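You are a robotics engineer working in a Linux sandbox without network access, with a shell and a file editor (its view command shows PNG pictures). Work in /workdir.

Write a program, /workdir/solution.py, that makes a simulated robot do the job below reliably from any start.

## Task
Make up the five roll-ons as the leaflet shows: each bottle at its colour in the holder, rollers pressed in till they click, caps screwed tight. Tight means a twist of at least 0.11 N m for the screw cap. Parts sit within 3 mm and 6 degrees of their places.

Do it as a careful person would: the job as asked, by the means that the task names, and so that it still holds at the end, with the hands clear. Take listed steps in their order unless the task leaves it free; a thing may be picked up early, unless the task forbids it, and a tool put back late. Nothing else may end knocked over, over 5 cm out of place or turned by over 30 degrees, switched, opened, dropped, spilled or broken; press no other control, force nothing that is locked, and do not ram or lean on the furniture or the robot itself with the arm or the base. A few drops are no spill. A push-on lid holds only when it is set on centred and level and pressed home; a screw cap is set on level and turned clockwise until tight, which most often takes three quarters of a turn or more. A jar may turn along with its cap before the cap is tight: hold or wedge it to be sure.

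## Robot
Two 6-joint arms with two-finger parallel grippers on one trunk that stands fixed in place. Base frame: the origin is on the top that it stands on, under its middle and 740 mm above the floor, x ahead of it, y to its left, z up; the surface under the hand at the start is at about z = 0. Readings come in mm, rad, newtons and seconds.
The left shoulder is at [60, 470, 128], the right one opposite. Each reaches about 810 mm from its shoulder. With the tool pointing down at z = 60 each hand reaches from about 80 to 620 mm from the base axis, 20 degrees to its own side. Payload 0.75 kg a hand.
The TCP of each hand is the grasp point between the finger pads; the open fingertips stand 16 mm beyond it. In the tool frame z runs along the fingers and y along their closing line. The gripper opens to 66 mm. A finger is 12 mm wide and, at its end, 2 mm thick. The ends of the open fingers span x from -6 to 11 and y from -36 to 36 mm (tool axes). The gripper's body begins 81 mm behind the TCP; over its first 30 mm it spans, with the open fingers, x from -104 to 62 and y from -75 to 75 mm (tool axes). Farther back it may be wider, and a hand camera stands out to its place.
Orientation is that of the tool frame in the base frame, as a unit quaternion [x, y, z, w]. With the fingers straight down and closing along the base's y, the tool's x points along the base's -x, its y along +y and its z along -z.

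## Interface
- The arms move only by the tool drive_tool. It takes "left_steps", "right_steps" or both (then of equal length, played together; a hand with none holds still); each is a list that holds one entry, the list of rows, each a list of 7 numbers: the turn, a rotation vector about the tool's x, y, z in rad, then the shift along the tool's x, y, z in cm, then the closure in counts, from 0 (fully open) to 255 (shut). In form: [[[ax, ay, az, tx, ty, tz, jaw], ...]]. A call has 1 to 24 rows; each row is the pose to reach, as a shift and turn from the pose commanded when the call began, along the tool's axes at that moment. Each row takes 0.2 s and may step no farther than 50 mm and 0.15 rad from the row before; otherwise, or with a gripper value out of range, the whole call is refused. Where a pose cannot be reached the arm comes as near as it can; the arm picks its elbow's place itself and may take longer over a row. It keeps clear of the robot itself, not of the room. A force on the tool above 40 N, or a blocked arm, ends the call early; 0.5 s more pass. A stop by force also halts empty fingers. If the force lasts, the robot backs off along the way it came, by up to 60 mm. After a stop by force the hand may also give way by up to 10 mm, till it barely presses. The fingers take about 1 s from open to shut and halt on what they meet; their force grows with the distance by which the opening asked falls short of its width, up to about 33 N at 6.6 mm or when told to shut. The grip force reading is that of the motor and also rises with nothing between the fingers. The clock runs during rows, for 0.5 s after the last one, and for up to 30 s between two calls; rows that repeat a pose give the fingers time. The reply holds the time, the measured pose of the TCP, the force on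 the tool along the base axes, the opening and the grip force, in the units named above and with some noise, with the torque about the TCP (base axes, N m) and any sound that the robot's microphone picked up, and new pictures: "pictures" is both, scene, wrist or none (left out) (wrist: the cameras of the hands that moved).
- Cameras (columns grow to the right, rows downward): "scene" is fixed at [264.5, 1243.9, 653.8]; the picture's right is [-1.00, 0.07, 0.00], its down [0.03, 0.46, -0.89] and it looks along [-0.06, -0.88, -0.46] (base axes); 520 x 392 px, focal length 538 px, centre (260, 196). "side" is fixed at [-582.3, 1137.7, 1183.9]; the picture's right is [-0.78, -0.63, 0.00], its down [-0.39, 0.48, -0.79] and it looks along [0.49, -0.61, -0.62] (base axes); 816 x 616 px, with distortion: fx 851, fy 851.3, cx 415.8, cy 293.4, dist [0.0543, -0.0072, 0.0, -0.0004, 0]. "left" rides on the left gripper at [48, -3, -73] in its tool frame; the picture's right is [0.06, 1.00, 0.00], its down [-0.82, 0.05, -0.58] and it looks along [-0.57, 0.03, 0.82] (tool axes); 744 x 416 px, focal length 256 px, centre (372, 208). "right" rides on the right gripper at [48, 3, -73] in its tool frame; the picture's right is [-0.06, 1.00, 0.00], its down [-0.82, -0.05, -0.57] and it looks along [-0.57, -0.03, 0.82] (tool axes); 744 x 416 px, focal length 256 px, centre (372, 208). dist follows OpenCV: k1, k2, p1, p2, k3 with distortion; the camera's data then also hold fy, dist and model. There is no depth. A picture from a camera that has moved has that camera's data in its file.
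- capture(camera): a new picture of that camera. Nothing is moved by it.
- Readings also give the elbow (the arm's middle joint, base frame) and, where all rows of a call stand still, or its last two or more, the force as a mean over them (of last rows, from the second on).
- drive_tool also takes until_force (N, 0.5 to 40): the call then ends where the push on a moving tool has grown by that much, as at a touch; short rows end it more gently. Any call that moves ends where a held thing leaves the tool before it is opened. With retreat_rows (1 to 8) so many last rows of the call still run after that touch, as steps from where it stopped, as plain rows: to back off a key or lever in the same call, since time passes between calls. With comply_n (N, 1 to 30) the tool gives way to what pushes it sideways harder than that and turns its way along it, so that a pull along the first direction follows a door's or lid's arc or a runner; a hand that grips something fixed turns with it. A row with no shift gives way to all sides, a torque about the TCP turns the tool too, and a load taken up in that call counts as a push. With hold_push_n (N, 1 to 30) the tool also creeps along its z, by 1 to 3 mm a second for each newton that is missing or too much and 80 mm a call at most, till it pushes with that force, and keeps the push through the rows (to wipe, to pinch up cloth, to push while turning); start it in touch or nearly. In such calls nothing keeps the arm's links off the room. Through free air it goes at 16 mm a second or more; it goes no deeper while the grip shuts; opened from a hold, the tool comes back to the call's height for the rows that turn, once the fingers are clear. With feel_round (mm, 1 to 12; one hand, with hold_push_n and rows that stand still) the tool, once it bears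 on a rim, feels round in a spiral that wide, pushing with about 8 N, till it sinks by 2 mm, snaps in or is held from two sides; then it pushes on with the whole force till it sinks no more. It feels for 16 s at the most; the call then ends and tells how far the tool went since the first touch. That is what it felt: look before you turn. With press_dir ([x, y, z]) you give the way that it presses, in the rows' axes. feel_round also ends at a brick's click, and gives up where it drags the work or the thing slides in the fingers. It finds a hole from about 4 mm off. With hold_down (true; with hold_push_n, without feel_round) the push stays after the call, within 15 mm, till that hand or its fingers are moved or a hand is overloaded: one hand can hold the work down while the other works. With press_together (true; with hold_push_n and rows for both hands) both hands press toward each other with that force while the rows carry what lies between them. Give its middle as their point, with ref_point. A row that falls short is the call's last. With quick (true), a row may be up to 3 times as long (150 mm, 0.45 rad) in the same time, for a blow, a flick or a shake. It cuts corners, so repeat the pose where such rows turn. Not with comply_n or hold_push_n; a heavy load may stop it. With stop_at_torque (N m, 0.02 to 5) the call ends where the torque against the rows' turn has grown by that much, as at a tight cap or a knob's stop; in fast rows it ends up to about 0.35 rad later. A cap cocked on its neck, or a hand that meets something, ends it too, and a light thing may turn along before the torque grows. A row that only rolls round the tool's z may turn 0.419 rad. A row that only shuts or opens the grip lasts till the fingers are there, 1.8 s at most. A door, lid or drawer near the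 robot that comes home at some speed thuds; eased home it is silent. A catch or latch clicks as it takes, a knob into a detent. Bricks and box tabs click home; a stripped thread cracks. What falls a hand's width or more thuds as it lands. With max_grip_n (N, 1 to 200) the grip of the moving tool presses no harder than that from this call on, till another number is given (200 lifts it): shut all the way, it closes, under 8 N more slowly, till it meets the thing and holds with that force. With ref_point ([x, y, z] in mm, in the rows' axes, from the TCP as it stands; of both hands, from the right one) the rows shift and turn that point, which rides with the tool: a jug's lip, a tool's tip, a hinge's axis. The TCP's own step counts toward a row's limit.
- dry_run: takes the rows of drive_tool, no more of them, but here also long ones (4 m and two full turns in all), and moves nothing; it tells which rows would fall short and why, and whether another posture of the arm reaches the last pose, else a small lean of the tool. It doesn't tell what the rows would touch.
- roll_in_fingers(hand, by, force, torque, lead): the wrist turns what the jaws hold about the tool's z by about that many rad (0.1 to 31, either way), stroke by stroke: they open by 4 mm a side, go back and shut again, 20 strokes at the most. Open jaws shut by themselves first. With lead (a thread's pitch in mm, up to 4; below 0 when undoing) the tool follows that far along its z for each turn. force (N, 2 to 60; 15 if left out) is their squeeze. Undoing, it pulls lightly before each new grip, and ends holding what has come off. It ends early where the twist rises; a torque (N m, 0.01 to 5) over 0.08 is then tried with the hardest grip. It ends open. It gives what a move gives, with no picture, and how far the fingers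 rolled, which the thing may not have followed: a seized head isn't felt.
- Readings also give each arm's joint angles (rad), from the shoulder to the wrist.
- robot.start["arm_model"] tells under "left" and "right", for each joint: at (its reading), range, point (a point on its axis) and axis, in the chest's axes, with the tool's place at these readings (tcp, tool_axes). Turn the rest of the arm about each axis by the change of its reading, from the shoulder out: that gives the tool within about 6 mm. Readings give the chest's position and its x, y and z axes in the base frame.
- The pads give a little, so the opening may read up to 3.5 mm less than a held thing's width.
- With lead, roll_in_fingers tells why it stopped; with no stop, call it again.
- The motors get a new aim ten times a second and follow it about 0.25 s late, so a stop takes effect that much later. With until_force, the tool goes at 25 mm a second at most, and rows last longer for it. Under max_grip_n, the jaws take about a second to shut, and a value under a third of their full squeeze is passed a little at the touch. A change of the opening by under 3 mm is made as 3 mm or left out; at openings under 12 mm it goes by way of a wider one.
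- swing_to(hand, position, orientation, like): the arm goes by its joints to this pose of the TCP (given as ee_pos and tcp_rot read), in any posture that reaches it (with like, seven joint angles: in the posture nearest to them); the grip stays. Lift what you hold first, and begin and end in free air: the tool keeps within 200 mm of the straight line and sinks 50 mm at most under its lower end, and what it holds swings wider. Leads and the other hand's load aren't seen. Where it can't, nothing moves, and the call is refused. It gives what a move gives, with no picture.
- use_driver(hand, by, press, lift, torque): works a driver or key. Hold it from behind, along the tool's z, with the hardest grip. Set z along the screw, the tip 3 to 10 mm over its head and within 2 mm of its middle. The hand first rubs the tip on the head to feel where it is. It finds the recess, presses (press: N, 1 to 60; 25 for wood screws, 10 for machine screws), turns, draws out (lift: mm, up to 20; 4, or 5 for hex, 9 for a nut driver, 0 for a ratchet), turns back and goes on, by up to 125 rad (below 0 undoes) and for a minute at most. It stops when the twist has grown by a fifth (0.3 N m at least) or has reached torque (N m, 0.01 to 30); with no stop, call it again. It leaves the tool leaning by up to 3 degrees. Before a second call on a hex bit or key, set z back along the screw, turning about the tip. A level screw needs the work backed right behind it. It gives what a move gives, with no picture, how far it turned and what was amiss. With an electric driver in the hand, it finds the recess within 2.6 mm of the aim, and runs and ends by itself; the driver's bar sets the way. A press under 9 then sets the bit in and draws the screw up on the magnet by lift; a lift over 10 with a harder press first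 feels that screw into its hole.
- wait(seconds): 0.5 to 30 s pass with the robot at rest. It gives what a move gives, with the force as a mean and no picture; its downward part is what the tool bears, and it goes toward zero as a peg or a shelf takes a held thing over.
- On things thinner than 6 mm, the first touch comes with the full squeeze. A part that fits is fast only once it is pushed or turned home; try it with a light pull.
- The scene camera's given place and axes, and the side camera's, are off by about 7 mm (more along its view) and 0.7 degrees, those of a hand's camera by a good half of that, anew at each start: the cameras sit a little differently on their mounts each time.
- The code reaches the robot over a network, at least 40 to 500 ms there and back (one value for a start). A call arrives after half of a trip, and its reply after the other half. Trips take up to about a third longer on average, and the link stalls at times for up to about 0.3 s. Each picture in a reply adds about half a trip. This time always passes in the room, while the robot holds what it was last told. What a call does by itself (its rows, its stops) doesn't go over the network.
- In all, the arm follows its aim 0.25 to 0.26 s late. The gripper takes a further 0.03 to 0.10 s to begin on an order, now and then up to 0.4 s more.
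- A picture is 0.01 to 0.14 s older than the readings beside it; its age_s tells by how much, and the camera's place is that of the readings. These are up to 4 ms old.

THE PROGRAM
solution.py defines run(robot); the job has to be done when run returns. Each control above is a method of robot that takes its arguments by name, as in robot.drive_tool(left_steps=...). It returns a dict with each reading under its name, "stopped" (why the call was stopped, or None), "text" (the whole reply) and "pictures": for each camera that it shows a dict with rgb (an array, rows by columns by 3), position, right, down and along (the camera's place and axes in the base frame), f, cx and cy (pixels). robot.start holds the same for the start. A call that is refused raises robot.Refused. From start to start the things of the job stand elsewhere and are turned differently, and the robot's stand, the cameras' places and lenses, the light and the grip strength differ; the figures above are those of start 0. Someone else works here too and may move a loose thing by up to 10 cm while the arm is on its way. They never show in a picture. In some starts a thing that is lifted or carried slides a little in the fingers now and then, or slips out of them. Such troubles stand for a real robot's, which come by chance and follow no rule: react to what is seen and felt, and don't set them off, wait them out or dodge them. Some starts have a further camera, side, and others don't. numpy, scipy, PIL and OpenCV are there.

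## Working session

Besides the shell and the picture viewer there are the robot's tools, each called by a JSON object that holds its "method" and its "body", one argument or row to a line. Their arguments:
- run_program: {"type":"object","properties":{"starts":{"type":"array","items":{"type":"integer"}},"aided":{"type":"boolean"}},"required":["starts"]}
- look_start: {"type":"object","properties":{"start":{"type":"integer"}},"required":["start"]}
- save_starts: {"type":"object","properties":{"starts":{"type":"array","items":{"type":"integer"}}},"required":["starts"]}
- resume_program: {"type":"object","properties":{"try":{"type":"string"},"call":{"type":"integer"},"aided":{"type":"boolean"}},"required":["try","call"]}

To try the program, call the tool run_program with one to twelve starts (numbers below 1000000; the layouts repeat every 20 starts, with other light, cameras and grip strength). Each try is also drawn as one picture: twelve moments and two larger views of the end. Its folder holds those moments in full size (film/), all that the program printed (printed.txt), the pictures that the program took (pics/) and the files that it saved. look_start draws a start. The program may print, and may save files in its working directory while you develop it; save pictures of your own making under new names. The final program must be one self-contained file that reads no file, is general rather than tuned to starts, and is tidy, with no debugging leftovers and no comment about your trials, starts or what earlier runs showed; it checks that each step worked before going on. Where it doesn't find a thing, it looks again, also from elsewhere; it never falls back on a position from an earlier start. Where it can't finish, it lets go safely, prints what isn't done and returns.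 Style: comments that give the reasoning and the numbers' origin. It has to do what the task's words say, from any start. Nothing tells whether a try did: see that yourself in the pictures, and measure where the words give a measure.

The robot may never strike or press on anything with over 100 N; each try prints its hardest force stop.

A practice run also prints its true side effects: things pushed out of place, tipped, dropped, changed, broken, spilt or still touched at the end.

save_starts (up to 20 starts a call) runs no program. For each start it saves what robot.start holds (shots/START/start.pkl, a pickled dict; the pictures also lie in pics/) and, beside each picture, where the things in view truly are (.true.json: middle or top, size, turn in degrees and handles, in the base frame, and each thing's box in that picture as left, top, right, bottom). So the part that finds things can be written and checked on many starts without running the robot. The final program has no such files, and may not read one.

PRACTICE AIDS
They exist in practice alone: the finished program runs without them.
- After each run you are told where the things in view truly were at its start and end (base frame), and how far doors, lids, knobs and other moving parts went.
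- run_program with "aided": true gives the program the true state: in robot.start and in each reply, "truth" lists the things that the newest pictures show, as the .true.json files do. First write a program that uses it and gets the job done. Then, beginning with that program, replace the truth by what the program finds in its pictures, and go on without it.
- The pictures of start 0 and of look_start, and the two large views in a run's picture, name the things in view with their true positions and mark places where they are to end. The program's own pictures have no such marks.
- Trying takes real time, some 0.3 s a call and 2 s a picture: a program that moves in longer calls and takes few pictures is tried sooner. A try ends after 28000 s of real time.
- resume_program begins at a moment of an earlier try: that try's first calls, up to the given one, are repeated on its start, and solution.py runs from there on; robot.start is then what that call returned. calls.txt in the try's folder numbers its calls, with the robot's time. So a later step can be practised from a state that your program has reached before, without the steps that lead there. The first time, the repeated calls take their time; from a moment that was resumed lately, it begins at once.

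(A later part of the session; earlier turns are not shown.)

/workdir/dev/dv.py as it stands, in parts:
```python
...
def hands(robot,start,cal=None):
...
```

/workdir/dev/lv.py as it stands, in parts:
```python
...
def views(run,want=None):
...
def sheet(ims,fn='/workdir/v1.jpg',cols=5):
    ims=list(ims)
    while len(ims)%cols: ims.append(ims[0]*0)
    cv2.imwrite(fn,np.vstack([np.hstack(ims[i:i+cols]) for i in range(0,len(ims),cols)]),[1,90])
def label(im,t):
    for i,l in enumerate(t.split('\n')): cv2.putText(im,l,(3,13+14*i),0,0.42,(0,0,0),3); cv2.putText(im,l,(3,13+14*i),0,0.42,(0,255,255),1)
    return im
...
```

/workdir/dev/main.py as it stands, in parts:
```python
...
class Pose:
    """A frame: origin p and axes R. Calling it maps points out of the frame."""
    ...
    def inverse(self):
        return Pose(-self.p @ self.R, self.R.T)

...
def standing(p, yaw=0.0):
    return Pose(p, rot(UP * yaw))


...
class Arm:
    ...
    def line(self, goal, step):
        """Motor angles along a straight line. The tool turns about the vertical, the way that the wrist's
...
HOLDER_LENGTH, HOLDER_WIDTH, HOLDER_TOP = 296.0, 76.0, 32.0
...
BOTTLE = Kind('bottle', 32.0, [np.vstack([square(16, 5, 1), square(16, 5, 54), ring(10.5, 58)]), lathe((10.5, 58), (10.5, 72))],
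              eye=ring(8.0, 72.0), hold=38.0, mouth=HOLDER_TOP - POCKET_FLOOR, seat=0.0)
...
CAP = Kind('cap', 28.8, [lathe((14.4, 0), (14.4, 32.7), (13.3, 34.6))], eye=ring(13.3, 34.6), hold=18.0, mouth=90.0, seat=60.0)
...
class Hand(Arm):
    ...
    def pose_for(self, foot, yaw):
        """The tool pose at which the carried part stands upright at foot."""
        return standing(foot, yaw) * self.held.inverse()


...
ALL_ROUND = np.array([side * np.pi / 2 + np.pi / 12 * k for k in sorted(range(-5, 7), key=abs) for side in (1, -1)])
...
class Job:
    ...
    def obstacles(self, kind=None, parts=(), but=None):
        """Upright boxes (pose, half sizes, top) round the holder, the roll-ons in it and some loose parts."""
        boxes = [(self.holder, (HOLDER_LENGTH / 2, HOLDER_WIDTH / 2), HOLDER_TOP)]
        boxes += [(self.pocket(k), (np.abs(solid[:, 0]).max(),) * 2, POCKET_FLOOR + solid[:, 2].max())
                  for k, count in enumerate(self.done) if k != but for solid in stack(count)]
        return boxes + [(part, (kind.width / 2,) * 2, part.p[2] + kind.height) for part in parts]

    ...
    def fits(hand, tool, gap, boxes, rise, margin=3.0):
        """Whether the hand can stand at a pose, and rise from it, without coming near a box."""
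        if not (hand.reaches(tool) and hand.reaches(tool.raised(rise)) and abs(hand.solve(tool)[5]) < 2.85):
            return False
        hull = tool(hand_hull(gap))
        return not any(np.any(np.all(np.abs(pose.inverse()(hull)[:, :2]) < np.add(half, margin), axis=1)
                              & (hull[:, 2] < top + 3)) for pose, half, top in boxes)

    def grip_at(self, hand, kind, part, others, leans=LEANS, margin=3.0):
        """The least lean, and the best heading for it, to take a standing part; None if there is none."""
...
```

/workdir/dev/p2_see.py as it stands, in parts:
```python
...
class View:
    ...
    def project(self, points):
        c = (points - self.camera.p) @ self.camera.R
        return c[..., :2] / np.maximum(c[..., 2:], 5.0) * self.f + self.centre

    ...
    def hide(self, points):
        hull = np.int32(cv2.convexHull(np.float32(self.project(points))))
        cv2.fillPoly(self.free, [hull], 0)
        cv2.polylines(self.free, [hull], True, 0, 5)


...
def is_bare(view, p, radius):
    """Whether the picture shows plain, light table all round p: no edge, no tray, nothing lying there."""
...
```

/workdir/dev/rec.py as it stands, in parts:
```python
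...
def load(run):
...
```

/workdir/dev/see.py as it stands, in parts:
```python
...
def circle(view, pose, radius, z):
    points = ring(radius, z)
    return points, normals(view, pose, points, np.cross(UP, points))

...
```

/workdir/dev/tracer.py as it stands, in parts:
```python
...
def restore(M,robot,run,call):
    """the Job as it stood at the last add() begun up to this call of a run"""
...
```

```bash
cd /workdir/dev && cat tracer.py lv.py tr.py build.py wrapper.py; ls
```

```text
"""dev: runs main with a log of calls (log.pkl) and of method results (trace.txt)"""
import time,pickle,numpy as np,traceback,copy
from rec import Rec
np.set_printoptions(precision=1,suppress=True,linewidth=250)
def show(M,x):
    if isinstance(x,M.Pose):
        s='<%.1f %.1f %.1f y%.0f'%(*x.p,np.degrees(x.yaw))
        if 0.02<x.tilt<2: s+=' t%.0f'%np.degrees(x.tilt)
        if hasattr(x,'support'): s+=' s%.2f n%d'%(x.support,x.count)
        if getattr(x,'colour',None) is not None: s+=' c%d'%x.colour
        return s+'>'
    if isinstance(x,M.Kind): return x.name
    if isinstance(x,M.Arm): return x.side[0].upper()
    if isinstance(x,(M.View,M.Job)) or callable(x): return ''
    if isinstance(x,(list,tuple)): return '['+' '.join(show(M,y) for y in x[:7])+']'
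    if isinstance(x,(float,np.floating)): return '%.2f'%x
    return str(x)
def true_bottle(M,robot,k):
    T=robot.truth or []; h=[t for t in T if 'holder' in t['name']]; b=[t for t in T if t['name'].startswith(M.COLOURS[k])]
    return 'true yaw %.0f tilt %s'%((b[0]['yaw']-h[0]['yaw']+45)%90-45,b[0]['tilt']) if h and b else ''
def install(M,robot,out):
    depth=[0]
    def wrapf(owner,name,enter=False,extra=None):
        fn=getattr(owner,name); static=isinstance(owner,type) and isinstance(owner.__dict__.get(name),staticmethod)
        def w(*a,**k):
            head=name+'('+','.join(s for s in (show(M,x) for x in a if not(isinstance(x,list) and name!='x')) if s)+')'
            if enter: out.write('%4d '%robot.n+' '*depth[0]+head+'\n')
            depth[0]+=1
            try: r=fn(*a,**k)
            except Exception as e:
                out.write('%4d '%robot.n+' '*depth[0]+'!! %s %r\n'%(name,e)); raise
            finally: depth[0]-=1; out.flush()
            out.write('%4d '%robot.n+' '*depth[0]+(name if enter else head)+' -> '+(extra(a,r) if extra else show(M,r))+'\n'); out.flush()
            return r
        setattr(owner,name,staticmethod(w) if static else w)
    st=lambda h:'%s F%s gap%.1f %s %s'%(show(M,h.tool),h.force,h.gap,(h.stopped or '')[:95],[s for s in h.sounds if s][-2:] or '')
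    for n in('add','search','take','set_down','offer','screw','clear_hands'): wrapf(M.Job,n,True)
    for n in('see_base','grip_for'): wrapf(M.Job,n)
    wrapf(M.Job,'inspect',extra=lambda a,r:'%s %s %s'%(bool(r),show(M,a[0].last),'yaw %.1f '%np.degrees(M.wrap(a[0].last.yaw-a[0].holder.yaw,np.pi/2))+true_bottle(M,robot,a[3])))
    for n in getattr(M,'TRACED',()): wrapf(M.Job,n,True)
    wrapf(M.Job,'calibrate',extra=lambda a,r:'%s L%s R%s %s'%(r,(a[0].left.error*1e3).round(),(a[0].right.error*1e3).round(),show(M,a[0].holder)))
    wrapf(M.Job,'lower',extra=lambda a,r:'foot %s '%(a[2].inverse()*a[1].tool*a[1].held).p+st(a[1]))
    wrapf(M.Job,'press',extra=lambda a,r:st(a[0]))
    wrapf(M.Hand,'find_mount'); wrapf(M,'spot')
    wrapf(M.Hand,'see_held',extra=lambda a,r:show(M,a[0].tool*a[0].held)+' held'+show(M,a[0].held))
    wrapf(M.Hand,'close_on',extra=lambda a,r:'gap %.1f held %s'%(a[0].gap,show(M,a[0].held)))
    wrapf(M.Hand,'let_go',extra=lambda a,r:st(a[0]))
    wrapf(M.Job,'bare_place')
    look=M.Hand.look
    def lk(h):
        v=look(h); v.n=robot.n; robot.note('view',robot.n,h.side,h.gap,(h.tool.p,h.tool.R),(h.mount.p,h.mount.R),h.kind and h.kind.name,h.held and (h.held.p,h.held.R)); return v
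    M.Hand.look=lk
    add=M.Job.add
    def ad(j,*a,**k):
        robot.note('state',robot.n,dict(done=list(j.done),holder=(j.holder.p,j.holder.R),hands=[(h.error,h.mount.p,h.mount.R,h.jaw) for h in j.hands])); return add(j,*a,**k)
    M.Job.add=ad
    play=M.Arm.play
    def pl(h,aims,**o):
        try: play(h,aims,**o)
        finally:
            if h.stopped or h.sounds[-1:] not in([''],[]) or 'stop_at_torque' in o: out.write('%4d      ~ %s %s q5 %.2f\n'%(robot.n,list(o),st(h),h.q[5]))
    M.Arm.play=pl
def go(M,robot,fn=None):
    robot=Rec(robot); out=open('trace.txt','w'); install(M,robot,out); t=time.time(); c=time.process_time()
    try: (fn or M.run)(robot)
    except Exception: out.write(traceback.format_exc()); raise
    finally: out.write('real %.0f cpu %.0f\n'%(time.time()-t,time.process_time()-c)); out.flush()

def restore(M,robot,run,call):
    """the Job as it stood at the last add() begun up to this call of a run"""
    from rec import load
    L=load(run); st=[k[2] for n,k,r in L if n=='note' and k[0]=='state' and k[1]<=call][-1]
    for key in('arm_model','chest position'): robot.start.setdefault(key,L[0][2][key])
    j=M.Job(robot); j.done=st['done']; j.holder=M.Pose(*st['holder'])
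    for h,(e,p,R,jaw) in zip(j.hands,st['hands']): h.error,h.mount,h.jaw=e,M.Pose(p,R),jaw
    return j
"""dev: views of a traced run"""
import numpy as np,cv2,glob
from rec import load,unpack
from main import *
import main as M
np.set_printoptions(precision=1,suppress=True,linewidth=220)
def views(run,want=None):
    out={}; last=None; n=0
    for name,k,r in load(run):
        if name=='capture': last=r
        if name=='note' and k[0]=='view' and (want is None or k[1] in want):
            _,n,side,gap,tool,mount,kind,held=k; pic=unpack(last['pictures'][side])
            tool,mount=Pose(*tool),Pose(*mount); v=View(pic,tool*mount)
            for hull in FINGER_HULLS:
                for sign in(1,-1): v.hide(tool((hull+SIDEWAYS*gap/2)*[1,sign,1]))
            v.rgb,v.tool,v.mount,v.gap,v.side,v.n,v.run=pic['rgb'],tool,mount,gap,side,n,run
            v.kind={x.name:x for x in KINDS}.get(kind); v.held=held and Pose(*held); v.truth=last.get('truth') or []
            out[n]=v
    return out
def draw(view,fits=(),half=None,size=320,centre=None,gamma=0.8,text=''):
    """fits: (outline,pose)"""
    pts=[]
    for outline,pose in fits:
        for P,N,gate,bias in outline(view,pose):
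            if not len(P): continue
            uv=view.project(pose(P)); sh,ok,st=find_edges(view,uv+bias*N,N,2,gate)
            pts+=[(u,(255,128,0) if not s else (0,255,0) if g else (0,0,255)) for u,g,s in zip(uv,ok&(abs(sh)<1),view.sees(uv))]
    U=np.array([p[0] for p in pts]) if pts else np.array([[172,8],[572,408.]])
    c=np.array(centre) if centre is not None else (U.min(0)+U.max(0))/2
    half=half or (U.max(0)-U.min(0)).max()*0.62; z=size/2/half
    im=cv2.warpAffine(view.rgb[:,:,::-1]//1,np.array([[z,0,size/2-z*c[0]],[0,z,size/2-z*c[1]]]),(size,size),flags=cv2.INTER_CUBIC)
    im=(255*(im/255)**gamma).astype(np.uint8)
    for u,col in pts: cv2.circle(im,tuple(np.int32(((u-c)*z+size/2)*8)),7,col,-1,cv2.LINE_AA,3)
    return label(im,text)
def sheet(ims,fn='/workdir/v1.jpg',cols=5):
    ims=list(ims)
    while len(ims)%cols: ims.append(ims[0]*0)
    cv2.imwrite(fn,np.vstack([np.hstack(ims[i:i+cols]) for i in range(0,len(ims),cols)]),[1,90])
def label(im,t):
    for i,l in enumerate(t.split('\n')): cv2.putText(im,l,(3,13+14*i),0,0.42,(0,0,0),3); cv2.putText(im,l,(3,13+14*i),0,0.42,(0,255,255),1)
    return im
def whole(v,s=0.6): return label(cv2.resize((255*(v.rgb[:,:,::-1]/255)**0.8).astype(np.uint8),None,fx=s,fy=s,interpolation=cv2.INTER_AREA),str(v.n))
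def frame(V):
    """true frame -> program frame, from the run's holder"""
    import re
    run=next(iter(V.values())).run
    l=[l for l in open(glob.glob(f'/workdir/runs/{run}*')[0]+'/trace.txt') if 'calibrate' in l][-1]
    x,y,z,a=map(float,re.search(r'<(\S+) (\S+) (\S+) y(\S+?)>',l).groups())
    h=[t for v in V.values() for t in v.truth if 'holder' in t['name']][0]
    return np.array([x,y,0])-[*h['centre'][:2],0]
def things(v,name,off=0):
    return [Pose(np.array([*t['centre'][:2],t['foot_top_z'][0]])+off,rot(UP*np.radians(t['yaw']))) for t in v.truth if name in t['name'] and not t['tilt']]

def holder_of(run):
    import re
    l=[l for l in open(glob.glob(f'/workdir/runs/{run}*')[0]+'/trace.txt') if 'calibrate' in l][-1]
    x,y,z,a=map(float,re.search(r'<(\S+) (\S+) (\S+) y(\S+?)>',l).groups())
    return standing([x,y,0],np.radians(a))
def hide_holder(v,H):
    v.hide(H([[x*148,y*38,z] for x in(1,-1) for y in(1,-1) for z in(0,32)]))
    for t in v.truth:
        if t['foot_top_z'][0]>6 and 'bottle' in t['name']:
            k=int(round(H.inverse()(np.array(t['centre']))[0]/58))
            for s in stack(2): v.hide((H*Pose([k*58,POCKET_Y,8]))(s))
"""tr.py RUN a b : trace lines by call number;  tr.py RUN : troubles"""
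import sys,glob,re
for d in sorted(glob.glob(f'/workdir/runs/{sys.argv[1]}*')):
    L=open(d+'/trace.txt').read().split('\n')
    if len(sys.argv)==2:
        print(d.split('/')[-1],L[-2]); cur=''; last=None
        for l in L:
            if re.match(r' *\d+ +add\(',l): cur=l.strip()
            if '!!' in l:
                key=(l[:4],l[l.index('Trouble') if 'Trouble' in l else 0:])
                if key!=last: print('   ',cur,'|',l.strip()[:150])
                last=key
    else:
        a,b=int(sys.argv[2]),int(sys.argv[3])
        for l in L:
            if l[:4].strip().isdigit() and a<=int(l[:4])<=b and not re.search(r'grip_for|-> None$|search ->|!! add',l): print(l.replace("'stop_at_torque', 'hold_push_n', 'press_dir'","T").replace("'hold_push_n', 'press_dir'","P")[:int(sys.argv[4]) if len(sys.argv)>4 else 190])
"""joins the parts into dev/main.py"""
import os
d=os.path.dirname(os.path.abspath(__file__))
parts=[''.join(l for l in open(f'{d}/{n}.py') if '# DEV' not in l).strip('\n') for n in('p1_arm','p2_see','p3_hand','p4_job')]
open(d+'/main.py','w').write('\n\n\n'.join(parts)+'\n')
import sys
sys.path.insert(0,'/workdir/dev')
import main, tracer
def run(robot):
    tracer.go(main,robot)
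D.pkl
D2.pkl
__pycache__
a1.py
a2.py
a3.py
a4.py
a5.py
a6.py
a7.py
a8.py
a9.py
b1.py
build.py
c1.py
c2.py
c3.py
c4.py
c5.py
c6.py
cal.pkl
cal0.pkl
core.py
d1.py
dbg.py
dv.py
fing.py
job.py
job_old.py
kin.py
lv.py
main.py
p1_arm.py
p2_see.py
p3_hand.py
p4_job.py
plot.py
rec.py
rows.pkl
rv.pkl
see.py
shape.pkl
show.py
t1.py
t2.py
t3.py
t4.py
t5.py
t6.py
t7.py
t8.py
t9.py
tr.py
tracer.py
u1.py
u2.py
u3.py
u4.py
u5.py
vis0.py
wrapper.py
```

```bash
cd /workdir/dev && python tr.py 026; ls ../runs | tail -12; python tr.py 026_start22 270 420 170
```

```text
026_start21 real 2508 cpu 26
    162 add(bottle,4) | 194   !! lower Trouble('the bottle does not go in')
026_start22 real 745 cpu 14
    285 add(roller,2) | 312   !! take Trouble('the roller is no longer there')
    314 add(roller,2) | 342    !! bare_place Trouble('there is no bare place for the roller')
    359 add(roller,2) | 376    !! bare_place Trouble('there is no bare place for the roller')
026_start23 real 2244 cpu 25
    179 add(bottle,3) | 201    !! bare_place Trouble('there is no bare place for the bottle')
026_start24 real 1117 cpu 20
    242 add(roller,1) | 300  !! add Trouble('the roller did not click')
    530 add(roller,4) | 564   !! search Trouble('no roller was found')
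    566 add(roller,4) | 598   !! search Trouble('no roller was found')
    600 add(roller,4) | 632   !! search Trouble('no roller was found')
026_start25 real 2805 cpu 26
    413 add(roller,3) | 425   !! take Trouble('the roller is no longer there')
    716 add(cap,2) | 746   !! take Trouble('the cap is no longer there')
026_start28 real 3031 cpu 32
    252 add(roller,1) | 322  !! add Trouble('the roller did not click')
    401 add(roller,2) | 433   !! take Trouble('the roller is no longer there')
    477 add(roller,3) | 493   !! take Trouble('the roller is no longer there')
    549 add(roller,4) | 621   !! lower Trouble('the roller does not go in')
    696 add(cap,0) | 712   !! offer Trouble('the red place is not where it was')
021_start0
021_start3
022_start0
023_start0
024_start0
025_start0
026_start21
026_start22
026_start23
026_start24
026_start25
026_start28
 274   see_held(R) -> <279.8 50.2 87.0 y-175> held<1.2 0.0 27.3 y180 s0.88 n56>
 274   see_base(roller,1,<280.5 50.2 8.5 y94 s0.98 n52>) -> <280.6 50.2 8.8 y95 s0.94 n49>
 277   see_held(R) -> <280.3 50.1 83.7 y-176> held<0.9 0.1 28.4 y180 s0.77 n50>
 277   see_base(roller,1,<280.6 50.2 8.8 y95 s0.94 n49>) -> <280.7 50.5 9.0 y95 s0.88 n45>
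 277  offer -> [<280.7 50.5 9.0 y95 s0.88 n45> 3.22]
 278  lower(R,<280.7 50.5 9.0 y95 s0.88 n45>,3.22,64.50) -> foot [ 1.2 -0.2 62.8] <280.4 51.4 100.2 y4> F[2.9 7.9 5.3] gap17.4  
 279      ~ [P] <280.4 52.7 98.9 y4> F[-1.6 -2.1 17.4] gap17.6  ['snap'] q5 -2.13
 279  press(R,16) -> <280.4 52.7 98.9 y4> F[-1.6 -2.1 17.4] gap17.6  ['snap']
 282  let_go(R) -> <281.9 52.2 97.4 y4> F[-0.3  1.1  1.3] gap32.5  ['snap']
 285  inspect(R,roller,1,-0.00,3.22) -> True <280.7 51.7 8.6 y94 s0.87 n122> yaw -0.5 true yaw 0 tilt 0
 285 add(roller,2)
 285  search(roller,2)
 288   spot(roller) -> [<265.5 -303.5 11.2 y0 s0.73 n47> <275.7 -171.4 10.4 y0 s0.48 n29>]
 288  take(R,roller,2,<265.5 -303.5 11.2 y0 s0.73 n47>,-0.00)
 291   spot(roller) -> [<266.6 -303.2 11.0 y0 s0.72 n58>]
 296   close_on(R,roller,<266.3 -302.8 10.4 y0 s0.83 n80>) -> gap 17.4 held <-1.1 0.0 26.6 y180>
 296  set_down(R,L,-0.00)
 299    see_held(R) -> <211.0 23.5 144.4 y90> held<-0.8 -0.0 27.6 y-180 s0.85 n60>
 299   bare_place(R,L,-0.00) -> <195.0 0.0 0.0 y90>
 302   see_held(R) -> <194.8 0.8 28.2 y90> held<-1.5 0.0 29.7 y-180 s0.81 n57>
 305   let_go(R) -> <195.1 -3.1 27.4 y-90> F[1.  2.3 0.7] gap32.5  ['snap']
 306  set_down -> <195.1 -0.2 0.0 y90>
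 306  take(L,roller,2,<195.1 -0.2 0.0 y90>,[],-0.00)
 312   spot(roller) -> [<194.5 -3.8 0.4 y-0 s0.49 n41>]
 312   !! take Trouble('the roller is no longer there')
 312 clear_hands()
 314 add(roller,2)
 314  search(roller,2)
 319   spot(roller) -> []
 321   spot(roller) -> []
 323   spot(roller) -> []
 326   spot(roller) -> [<282.6 -160.1 11.4 y-0 s0.86 n55> <288.8 -112.4 11.3 y-0 s0.86 n55>]
 326  take(R,roller,2,<282.6 -160.1 11.4 y-0 s0.86 n55>,-0.00)
 329   spot(roller) -> [<282.5 -161.0 11.0 y-0 s0.66 n54> <288.0 -113.1 10.8 y0 s0.83 n59>]
 335   close_on(R,roller,<282.1 -160.9 11.1 y-0 s0.88 n84>) -> gap 17.4 held <0.3 0.0 25.9 y-180>
 335  set_down(R,L,-0.00)
 338    see_held(R) -> <208.9 24.4 148.9 y90> held<0.2 -0.0 26.8 y-180 s0.85 n58>
 340    see_held(R) -> <211.5 -31.8 146.7 y90> held<0.1 -0.0 27.0 y-180 s0.88 n59>
 342    see_held(R) -> <221.9 84.8 150.4 y60 t7> held<0.2 -0.1 26.7 y180 s0.85 n58>
 342    !! bare_place Trouble('there is no bare place for the roller')
 342   !! set_down Trouble('there is no bare place for the roller')
 342 clear_hands()
 343  set_down(R,R,0.00)
 345    see_held(R) -> <210.1 27.7 139.3 y89> held<0.3 -0.1 26.9 y-180 s0.85 n56>
 347    see_held(R) -> <208.0 -33.8 151.0 y90> held<0.1 -0.0 27.1 y-180 s0.91 n61>
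 349    see_held(R) -> <223.2 82.4 154.4 y60 t8> held<0.1 -0.2 26.7 y-180 s0.81 n57>
 351    see_held(R) -> <286.3 -49.0 144.2 y89 t1> held<0.2 0.1 28.1 y180 s0.82 n56>
 351   bare_place(R,R,0.00) -> <210.0 -45.0 0.0 y90>
 354   see_held(R) -> <210.5 -46.0 29.4 y90 t1> held<0.0 0.1 27.3 y-180 s0.84 n56>
 357   let_go(R) -> <208.8 -49.5 27.8 y-90> F[-1.  -3.9  1.2] gap32.5  ['snap']
 358  set_down -> <210.5 -46.7 0.0 y90>
 359 add(roller,2)
 359  search(roller,2)
 361   spot(roller) -> [<288.5 -113.2 11.3 y-0 s0.88 n56> <209.8 -52.8 -0.5 y-0 s0.80 n49> <201.1 -21.2 -0.1 y-0 s0.68 n41>]
 361  take(R,roller,2,<288.5 -113.2 11.3 y-0 s0.88 n56>,-0.00)
 364   spot(roller) -> [<288.6 -113.6 10.8 y-0 s0.66 n54>]
 369   close_on(R,roller,<288.3 -113.5 11.1 y-0 s0.84 n81>) -> gap 17.4 held <-0.9 0.0 25.6 y180>
 369  set_down(R,L,-0.00)
 372    see_held(R) -> <208.4 24.2 149.9 y90> held<-1.1 -0.0 26.1 y-180 s0.80 n57>
 374    see_held(R) -> <210.6 -33.6 147.2 y90> held<-1.4 -0.0 26.6 y-180 s0.86 n61>
 376    see_held(R) -> <223.7 84.9 150.7 y60 t7> held<-1.4 -0.2 26.5 y-180 s0.83 n57>
 376    !! bare_place Trouble('there is no bare place for the roller')
 376   !! set_down Trouble('there is no bare place for the roller')
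 376 clear_hands()
 377  set_down(R,R,0.00)
 379    see_held(R) -> <210.4 26.7 138.2 y90> held<-1.3 -0.0 26.5 y-180 s0.80 n57>
 382    see_held(R) -> <210.6 -34.5 152.9 y90> held<-1.4 -0.0 26.5 y-180 s0.92 n65>
 384    see_held(R) -> <223.1 83.8 151.9 y60 t7> held<-1.4 -0.1 26.7 y-180 s0.89 n63>
 384   bare_place(R,R,0.00) -> <210.0 75.0 0.0 y60>
 386   see_held(R) -> <208.8 74.4 24.1 y60> held<-1.3 -0.2 27.7 y-180 s0.72 n50>
 389   let_go(R) -> <208.2 71.2 28.8 y-120> F[-2.  -9.3 -0.7] gap32.5  ['snap']
 390  set_down -> <210.1 75.4 0.0 y60>
```

```bash
cd /workdir && ls shots | head -30; ls shots/2 shots/2/pics; cat shots/2/pics/*scene.true.json | head -c 2500
```

```text
0
1
10
11
12
13
14
15
16
17
18
19
2
3
4
5
6
7
8
9
shots/2:
pics
start.pkl

shots/2/pics:
000_left.json
000_left.png
000_left.true.json
000_right.json
000_right.png
000_right.true.json
000_scene.json
000_scene.png
000_scene.true.json
000_side.json
000_side.png
000_side.true.json
{"time_s": 0.0, "things": [{"name": "capping holder", "centre": [286.0, 110.0, 16.0], "size": [296.0, 76.0, 32.0], "yaw": 94.0, "tilt": 0, "foot_top_z": [0.0, 32.0], "box": [191, 217, 293, 298]}, {"name": "red scent bottle", "centre": [401.0, 409.0, 40.0], "size": [32.0, 32.0, 72.0], "yaw": -102.0, "tilt": 0, "foot_top_z": [4.0, 76.0], "box": [199, 304, 229, 347]}, {"name": "yellow scent bottle", "centre": [415.0, 471.0, 40.0], "size": [32.0, 32.0, 72.0], "yaw": -102.0, "tilt": 0, "foot_top_z": [4.0, 76.0], "box": [200, 333, 233, 392]}, {"name": "green scent bottle", "centre": [332.0, 391.0, 40.0], "size": [32.0, 32.0, 72.0], "yaw": -102.0, "tilt": 0, "foot_top_z": [4.0, 76.0], "box": [251, 289, 280, 352]}, {"name": "blue scent bottle", "centre": [388.0, 346.0, 40.0], "size": [32.0, 32.0, 72.0], "yaw": -102.0, "tilt": 0, "foot_top_z":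 [4.0, 76.0], "box": [199, 280, 226, 316]}, {"name": "purple scent bottle", "centre": [346.0, 454.0, 40.0], "size": [32.0, 32.0, 72.0], "yaw": -102.0, "tilt": 0, "foot_top_z": [4.0, 76.0], "box": [257, 315, 290, 385]}, {"name": "ball roller", "centre": [293.0, -112.0, 24.0], "size": [19.0, 19.0, 27.0], "yaw": -97.0, "tilt": 0, "foot_top_z": [11.0, 38.0], "box": [199, 206, 208, 215]}, {"name": "screw cap", "centre": [354.0, -119.0, 21.0], "size": [29.0, 29.0, 34.0], "yaw": -97.0, "tilt": 0, "foot_top_z": [4.0, 39.0], "box": [167, 206, 181, 222]}, {"name": "ball roller", "centre": [287.0, -160.0, 24.0], "size": [19.0, 19.0, 27.0], "yaw": -97.0, "tilt": 0, "foot_top_z": [11.0, 38.0], "box": [197, 200, 205, 209]}, {"name": "screw cap", "centre": [349.0, -167.0, 21.0], "size": [29.0, 29.0, 34.0], "yaw": -97.0, "tilt": 0, "foot_top_z": [4.0, 39.0], "box": [166, 200, 179, 212]}, {"name": "ball roller", "centre": [282.0, -207.0, 24.0], "size": [19.0, 19.0, 27.0], "yaw": -97.0, "tilt": 0, "foot_top_z": [11.0, 38.0], "box": [194, 195, 203, 203]}, {"name": "screw cap", "centre": [343.0, -214.0, 21.0], "size": [29.0, 29.0, 34.0], "yaw": -97.0, "tilt": 0, "foot_top_z": [4.0, 39.0], "box": [165, 194, 178, 206]}, {"name": "ball roller", "centre": [276.0, -255.0, 24.0], "size": [19.0, 19.0, 27.0], "yaw": -97.0, "tilt": 0, "foot_top_z": [11.0, 38.0], "box": [192, 189, 200, 198]}, {"name": "screw cap", "centre": [338.0, -262.0, 21.0], "size": [29.0, 29.0, 34.0], "yaw": -97.0, "tilt": 0, "foot_top_z": [4.0, 39.0], "box": [164, 189, 177, 198]}, {"name": "ball roller", "centre": [271.0, -303.0, 24.0], "size": [19.0, 19.0, 27.0], "yaw": -97.0, "til
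```

```bash
cd /workdir/dev && cat > m1.py <<'E'
import json,glob,numpy as np,cv2
ims=[]
for s in range(20):
    T={}
    for f in glob.glob(f'/workdir/shots/{s}/pics/*.true.json'):
        for t in json.load(open(f))['things']: T[(t['name'],tuple(t['centre']))]=t
    im=np.full((230,400,3),255,np.uint8); k=0.36
    P=lambda x,y:(int(200-y*k),int(215-x*k))
    for x in range(0,600,100): cv2.line(im,P(x,600),P(x,-600),(230,230,230))
    for y in range(-500,600,100): cv2.line(im,P(0,y),P(600,y),(230,230,230) if y else (150,150,150))
    for sg in(1,-1): cv2.circle(im,P(60,470*sg),int(585*k),(200,200,255))
    for t in T.values():
        c=t['centre']; a=np.radians(t['yaw']); R=np.array([[np.cos(a),-np.sin(a)],[np.sin(a),np.cos(a)]])
        pts=[P(*(np.array(c[:2])+R@[sx*t['size'][0]/2,sy*t['size'][1]/2])) for sx,sy in((1,1),(1,-1),(-1,-1),(-1,1))]
        cv2.polylines(im,[np.int32(pts)],True,(0,0,0) if 'holder' in t['name'] else (255,0,0) if 'roller' in t['name'] else (0,160,200) if 'cap' in t['name'] else (0,140,0))
    cv2.putText(im,str(s),(5,15),0,0.5,(0,0,255)); ims.append(im)
    if s==2: print(set(n for n,_ in T))
cv2.imwrite('/workdir/v1.png',np.vstack([np.hstack(ims[i:i+4]) for i in range(0,20,4)]))
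E
python m1.py
```

```text
{'screw cap', 'green scent bottle', 'purple scent bottle', 'yellow scent bottle', 'blue scent bottle', 'ball roller', 'capping holder', 'red scent bottle'}
```

View /workdir/v1.png

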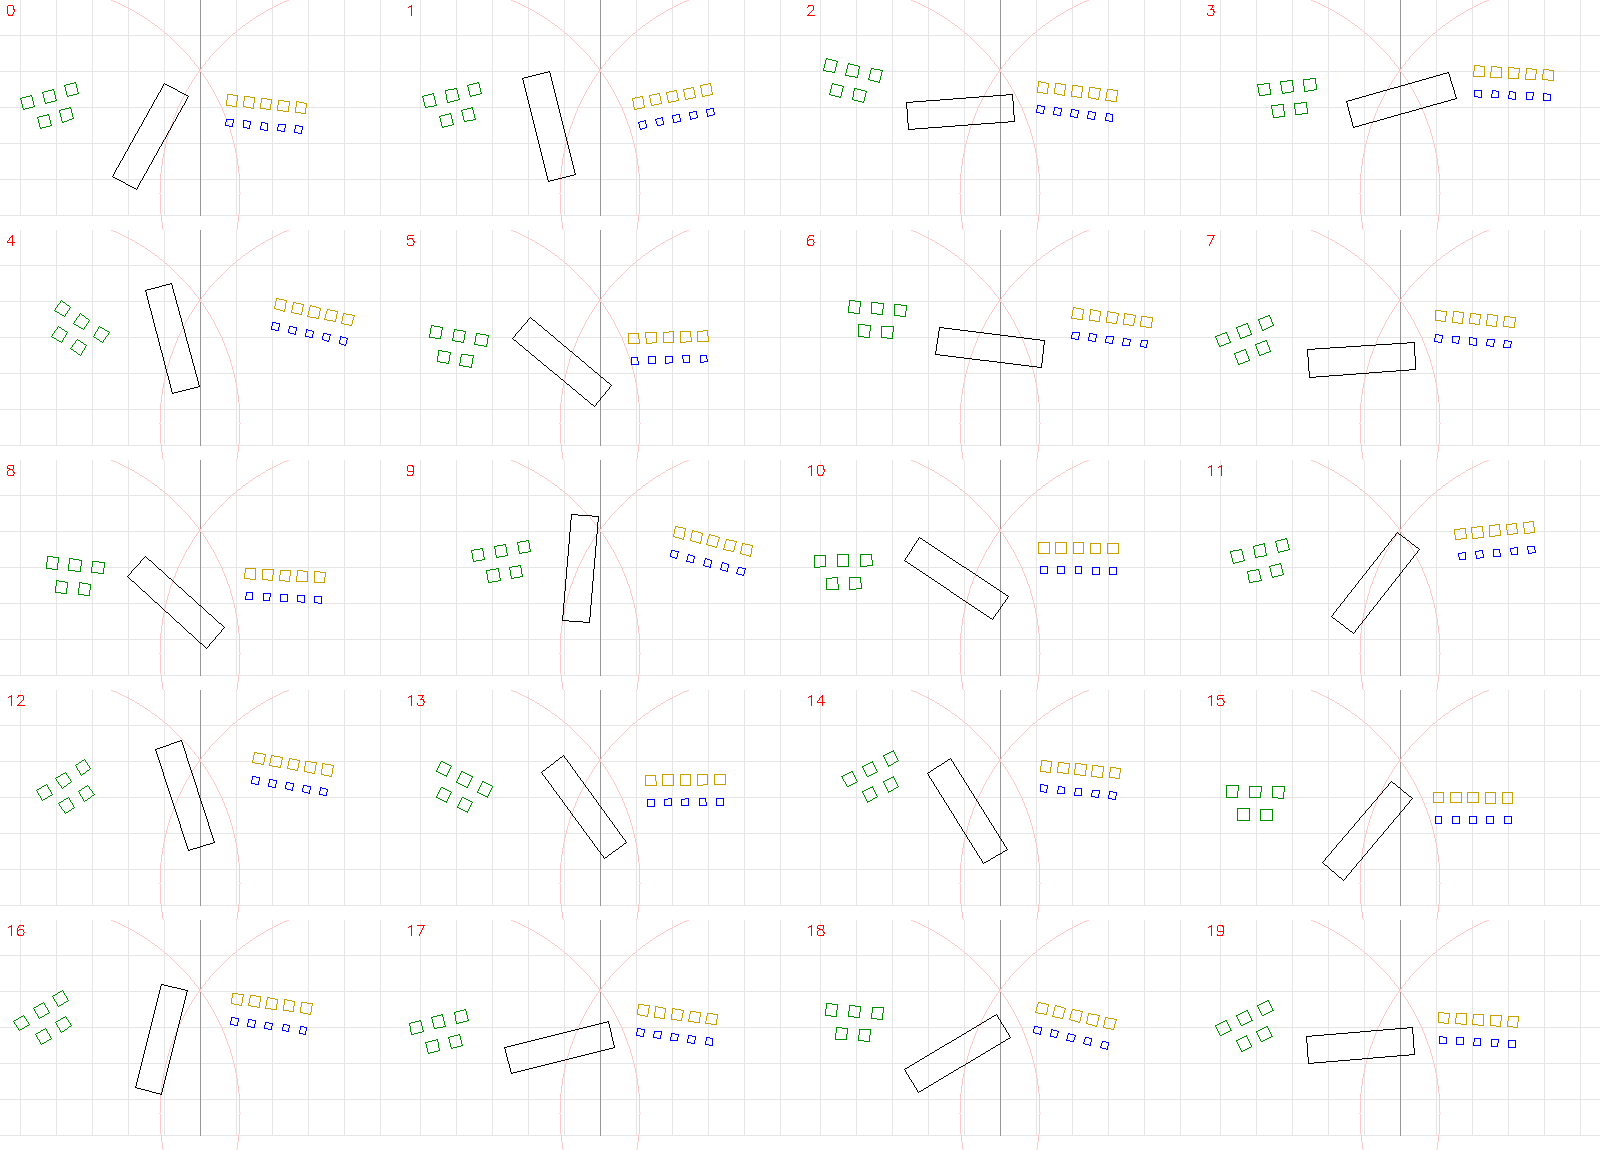

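```bash
cd /workdir/dev && cat > w1.py <<'E'
from lv import *
import tracer,types
from rec import load
def job_at(run,call):
    L=load(run); rb=types.SimpleNamespace(start=dict(L[0][2]))
    return tracer.restore(M,rb,run,call)
if __name__=='__main__':
  ims=[]
  for run,ns,tk in(('026_start22',(338,340,342),0),('026_start23',(196,199,201),1)):
    V=views(run); j=job_at(run,ns[0])
    ns=[n for n in V if ns[0]-3<=n<=ns[-1]][-3:]
    for n in ns:
        v=V[n]; hand=j.hands[v.side=='right']; taker=j.hands[tk]; hand.kind,hand.held=v.kind,v.held; kind=v.kind
        for s in kind.solids: v.hide((v.tool*v.held)(s))
        im=(255*(v.rgb[:,:,::-1]/255)**0.8).astype(np.uint8); im[v.free==0]//=2
        H=j.holder.inverse()
        for x in range(120,346,15):
            for y in range(-210,211,15):
                p=np.array([x,y,0.])
                if not np.any(np.abs(H(p)[:2]) > (HOLDER_LENGTH / 2 + 35, HOLDER_WIDTH / 2 + 35)): continue
                us=any(j.fits(hand, hand.pose_for(p, yaw), kind.opening, j.obstacles(), 40, 10) and j.grip_at(taker, kind, standing(p, yaw), (), [0], 10) for yaw in (ALL_ROUND if j.grip_at(taker, CAP if kind is BOTTLE else kind, Pose(p), (), [0], 10) else ()))
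                b=is_bare(v,p,36); b2=is_bare(v,p,27)
                u=tuple(np.int32(v.project(p)))
                cv2.circle(im,u,5 if us else 2,(0,255,0) if b else (0,255,255) if b2 else (0,0,255),-1)
        ims.append(label(cv2.resize(im,None,fx=.7,fy=.7,interpolation=cv2.INTER_AREA),str(n)))
  sheet(ims,cols=3)
E
python w1.py
```

```text
(no output)
```

View /workdir/v1.jpg

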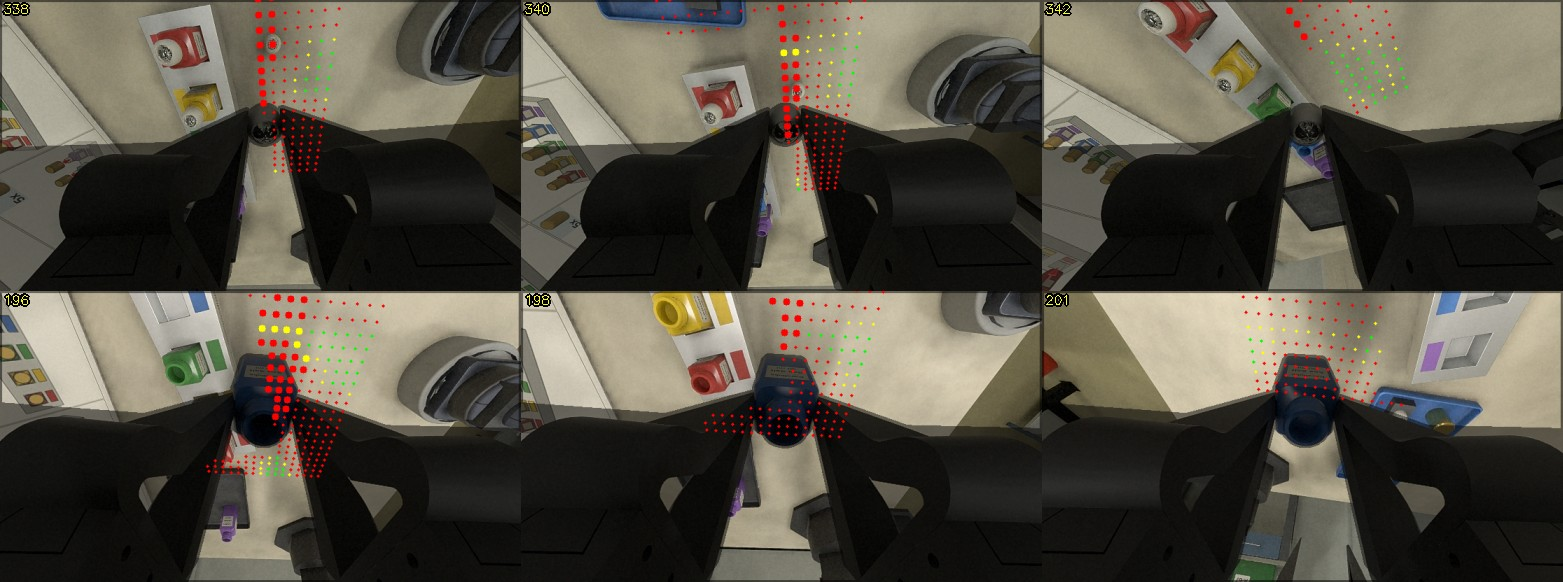

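```bash
cd /workdir/dev && python tr.py 026_start21 176 196 200; python tr.py 026_start28 600 622 200
```

```text
 179   see_held(L) -> <137.2 107.5 125.7 y-167> held<4.4 -0.1 48.5 y-180 s0.77 n121>
 179   see_base(bottle,4,<137.3 107.2 8.0 y-166>) -> <136.6 107.8 7.5 y-166>
 182   see_held(L) -> <136.3 106.7 52.6 y-166> held<4.5 0.0 48.6 y-180 s0.80 n126>
 182   see_base(bottle,4,<136.6 107.8 7.5 y-166>) -> <136.6 108.2 7.4 y-166>
 187   see_held(L) -> <136.6 108.1 34.6 y-167> held<4.5 0.0 48.5 y-180 s0.73 n116>
 187  offer -> [<136.6 108.2 7.4 y-166> -2.90]
 188      ~ ['until_force'] <139.0 103.9 80.3 y13> F[-0.1  0.4  0.5] gap30.8 stopped in row 5 (left hand): the force on the tool changed by as much as was asked; the comman  q5 -1.68
 189      ~ ['until_force'] <139.3 103.4 80.2 y14> F[-0.3  0.2  0.6] gap30.8 stopped in row 5 (left hand): the force on the tool changed by as much as was asked; the comman  q5 -1.68
 190   press(L,12) -> <140.4 102.6 79.9 y14> F[1.6 0.6 6.5] gap30.8  
 191      ~ ['until_force'] <139.5 102.8 80.0 y14> F[ 1.  -0.7  2.7] gap30.8 stopped in row 4 (left hand): the force on the tool changed by as much as was asked; the comman  q5 -1.68
 192   press(L,12) -> <140.1 101.3 79.7 y14> F[-0.1  3.1  8.5] gap30.8  
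 193      ~ ['until_force'] <140.1 101.0 79.8 y14> F[ 0.2 -1.8  2. ] gap30.8 stopped in row 5 (left hand): the force on the tool changed by as much as was asked; the comman  q5 -1.68
 194   press(L,12) -> <140.0 99.8 79.4 y13> F[ 1.6 -0.6 12.2] gap30.8  
 194   !! lower Trouble('the bottle does not go in')
 194 clear_hands()
 194  set_down(L,L,0.00)
 604   close_on(L,roller,<284.6 12.7 -1.2 y-0 s0.68 n63>) -> gap 17.5 held <1.8 0.0 27.0 y180>
 604  offer(L,4,-0.72)
 607   see_held(L) -> <274.5 158.8 152.7 y-41> held<1.7 0.1 24.4 y-180 s0.79 n48>
 607   see_base(roller,4,<275.0 159.8 8.0 y49>) -> <275.2 158.6 7.6 y49 s0.88 n71>
 609   see_held(L) -> <275.1 156.7 105.3 y-42> held<1.6 -0.1 25.2 y-180 s0.73 n47>
 609   see_base(roller,4,<275.2 158.6 7.6 y49 s0.88 n71>) -> <275.6 159.0 7.1 y48 s0.88 n70>
 614   see_held(L) -> <275.9 158.7 82.2 y-42> held<1.3 -0.1 25.5 y-180 s0.72 n46>
 614   see_base(roller,4,<275.6 159.0 7.1 y48 s0.88 n70>) -> <275.5 158.9 7.5 y47 s0.87 n43>
 614  offer -> [<275.5 158.9 7.5 y47 s0.87 n43> -0.72]
 615      ~ ['until_force'] <279.5 155.0 105.9 y139> F[ 0.1 -0.9  3.9] gap17.5 stopped in row 4 (left hand): the force on the tool changed by as much as was asked; the comman  q5 0.20
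 617   press(L,12) -> <279.8 155.2 105.8 y138> F[-0.8 -1.3  9.2] gap17.5  
 619   press(L,12) -> <278.3 155.7 105.5 y138> F[-1.2  0.3 10.3] gap17.5  
 621   press(L,12) -> <279.9 153.2 105.2 y142> F[0.  2.9 8.7] gap17.3  
 621   !! lower Trouble('the roller does not go in')
 621 clear_hands()
 621  set_down(L,L,0.00)
```

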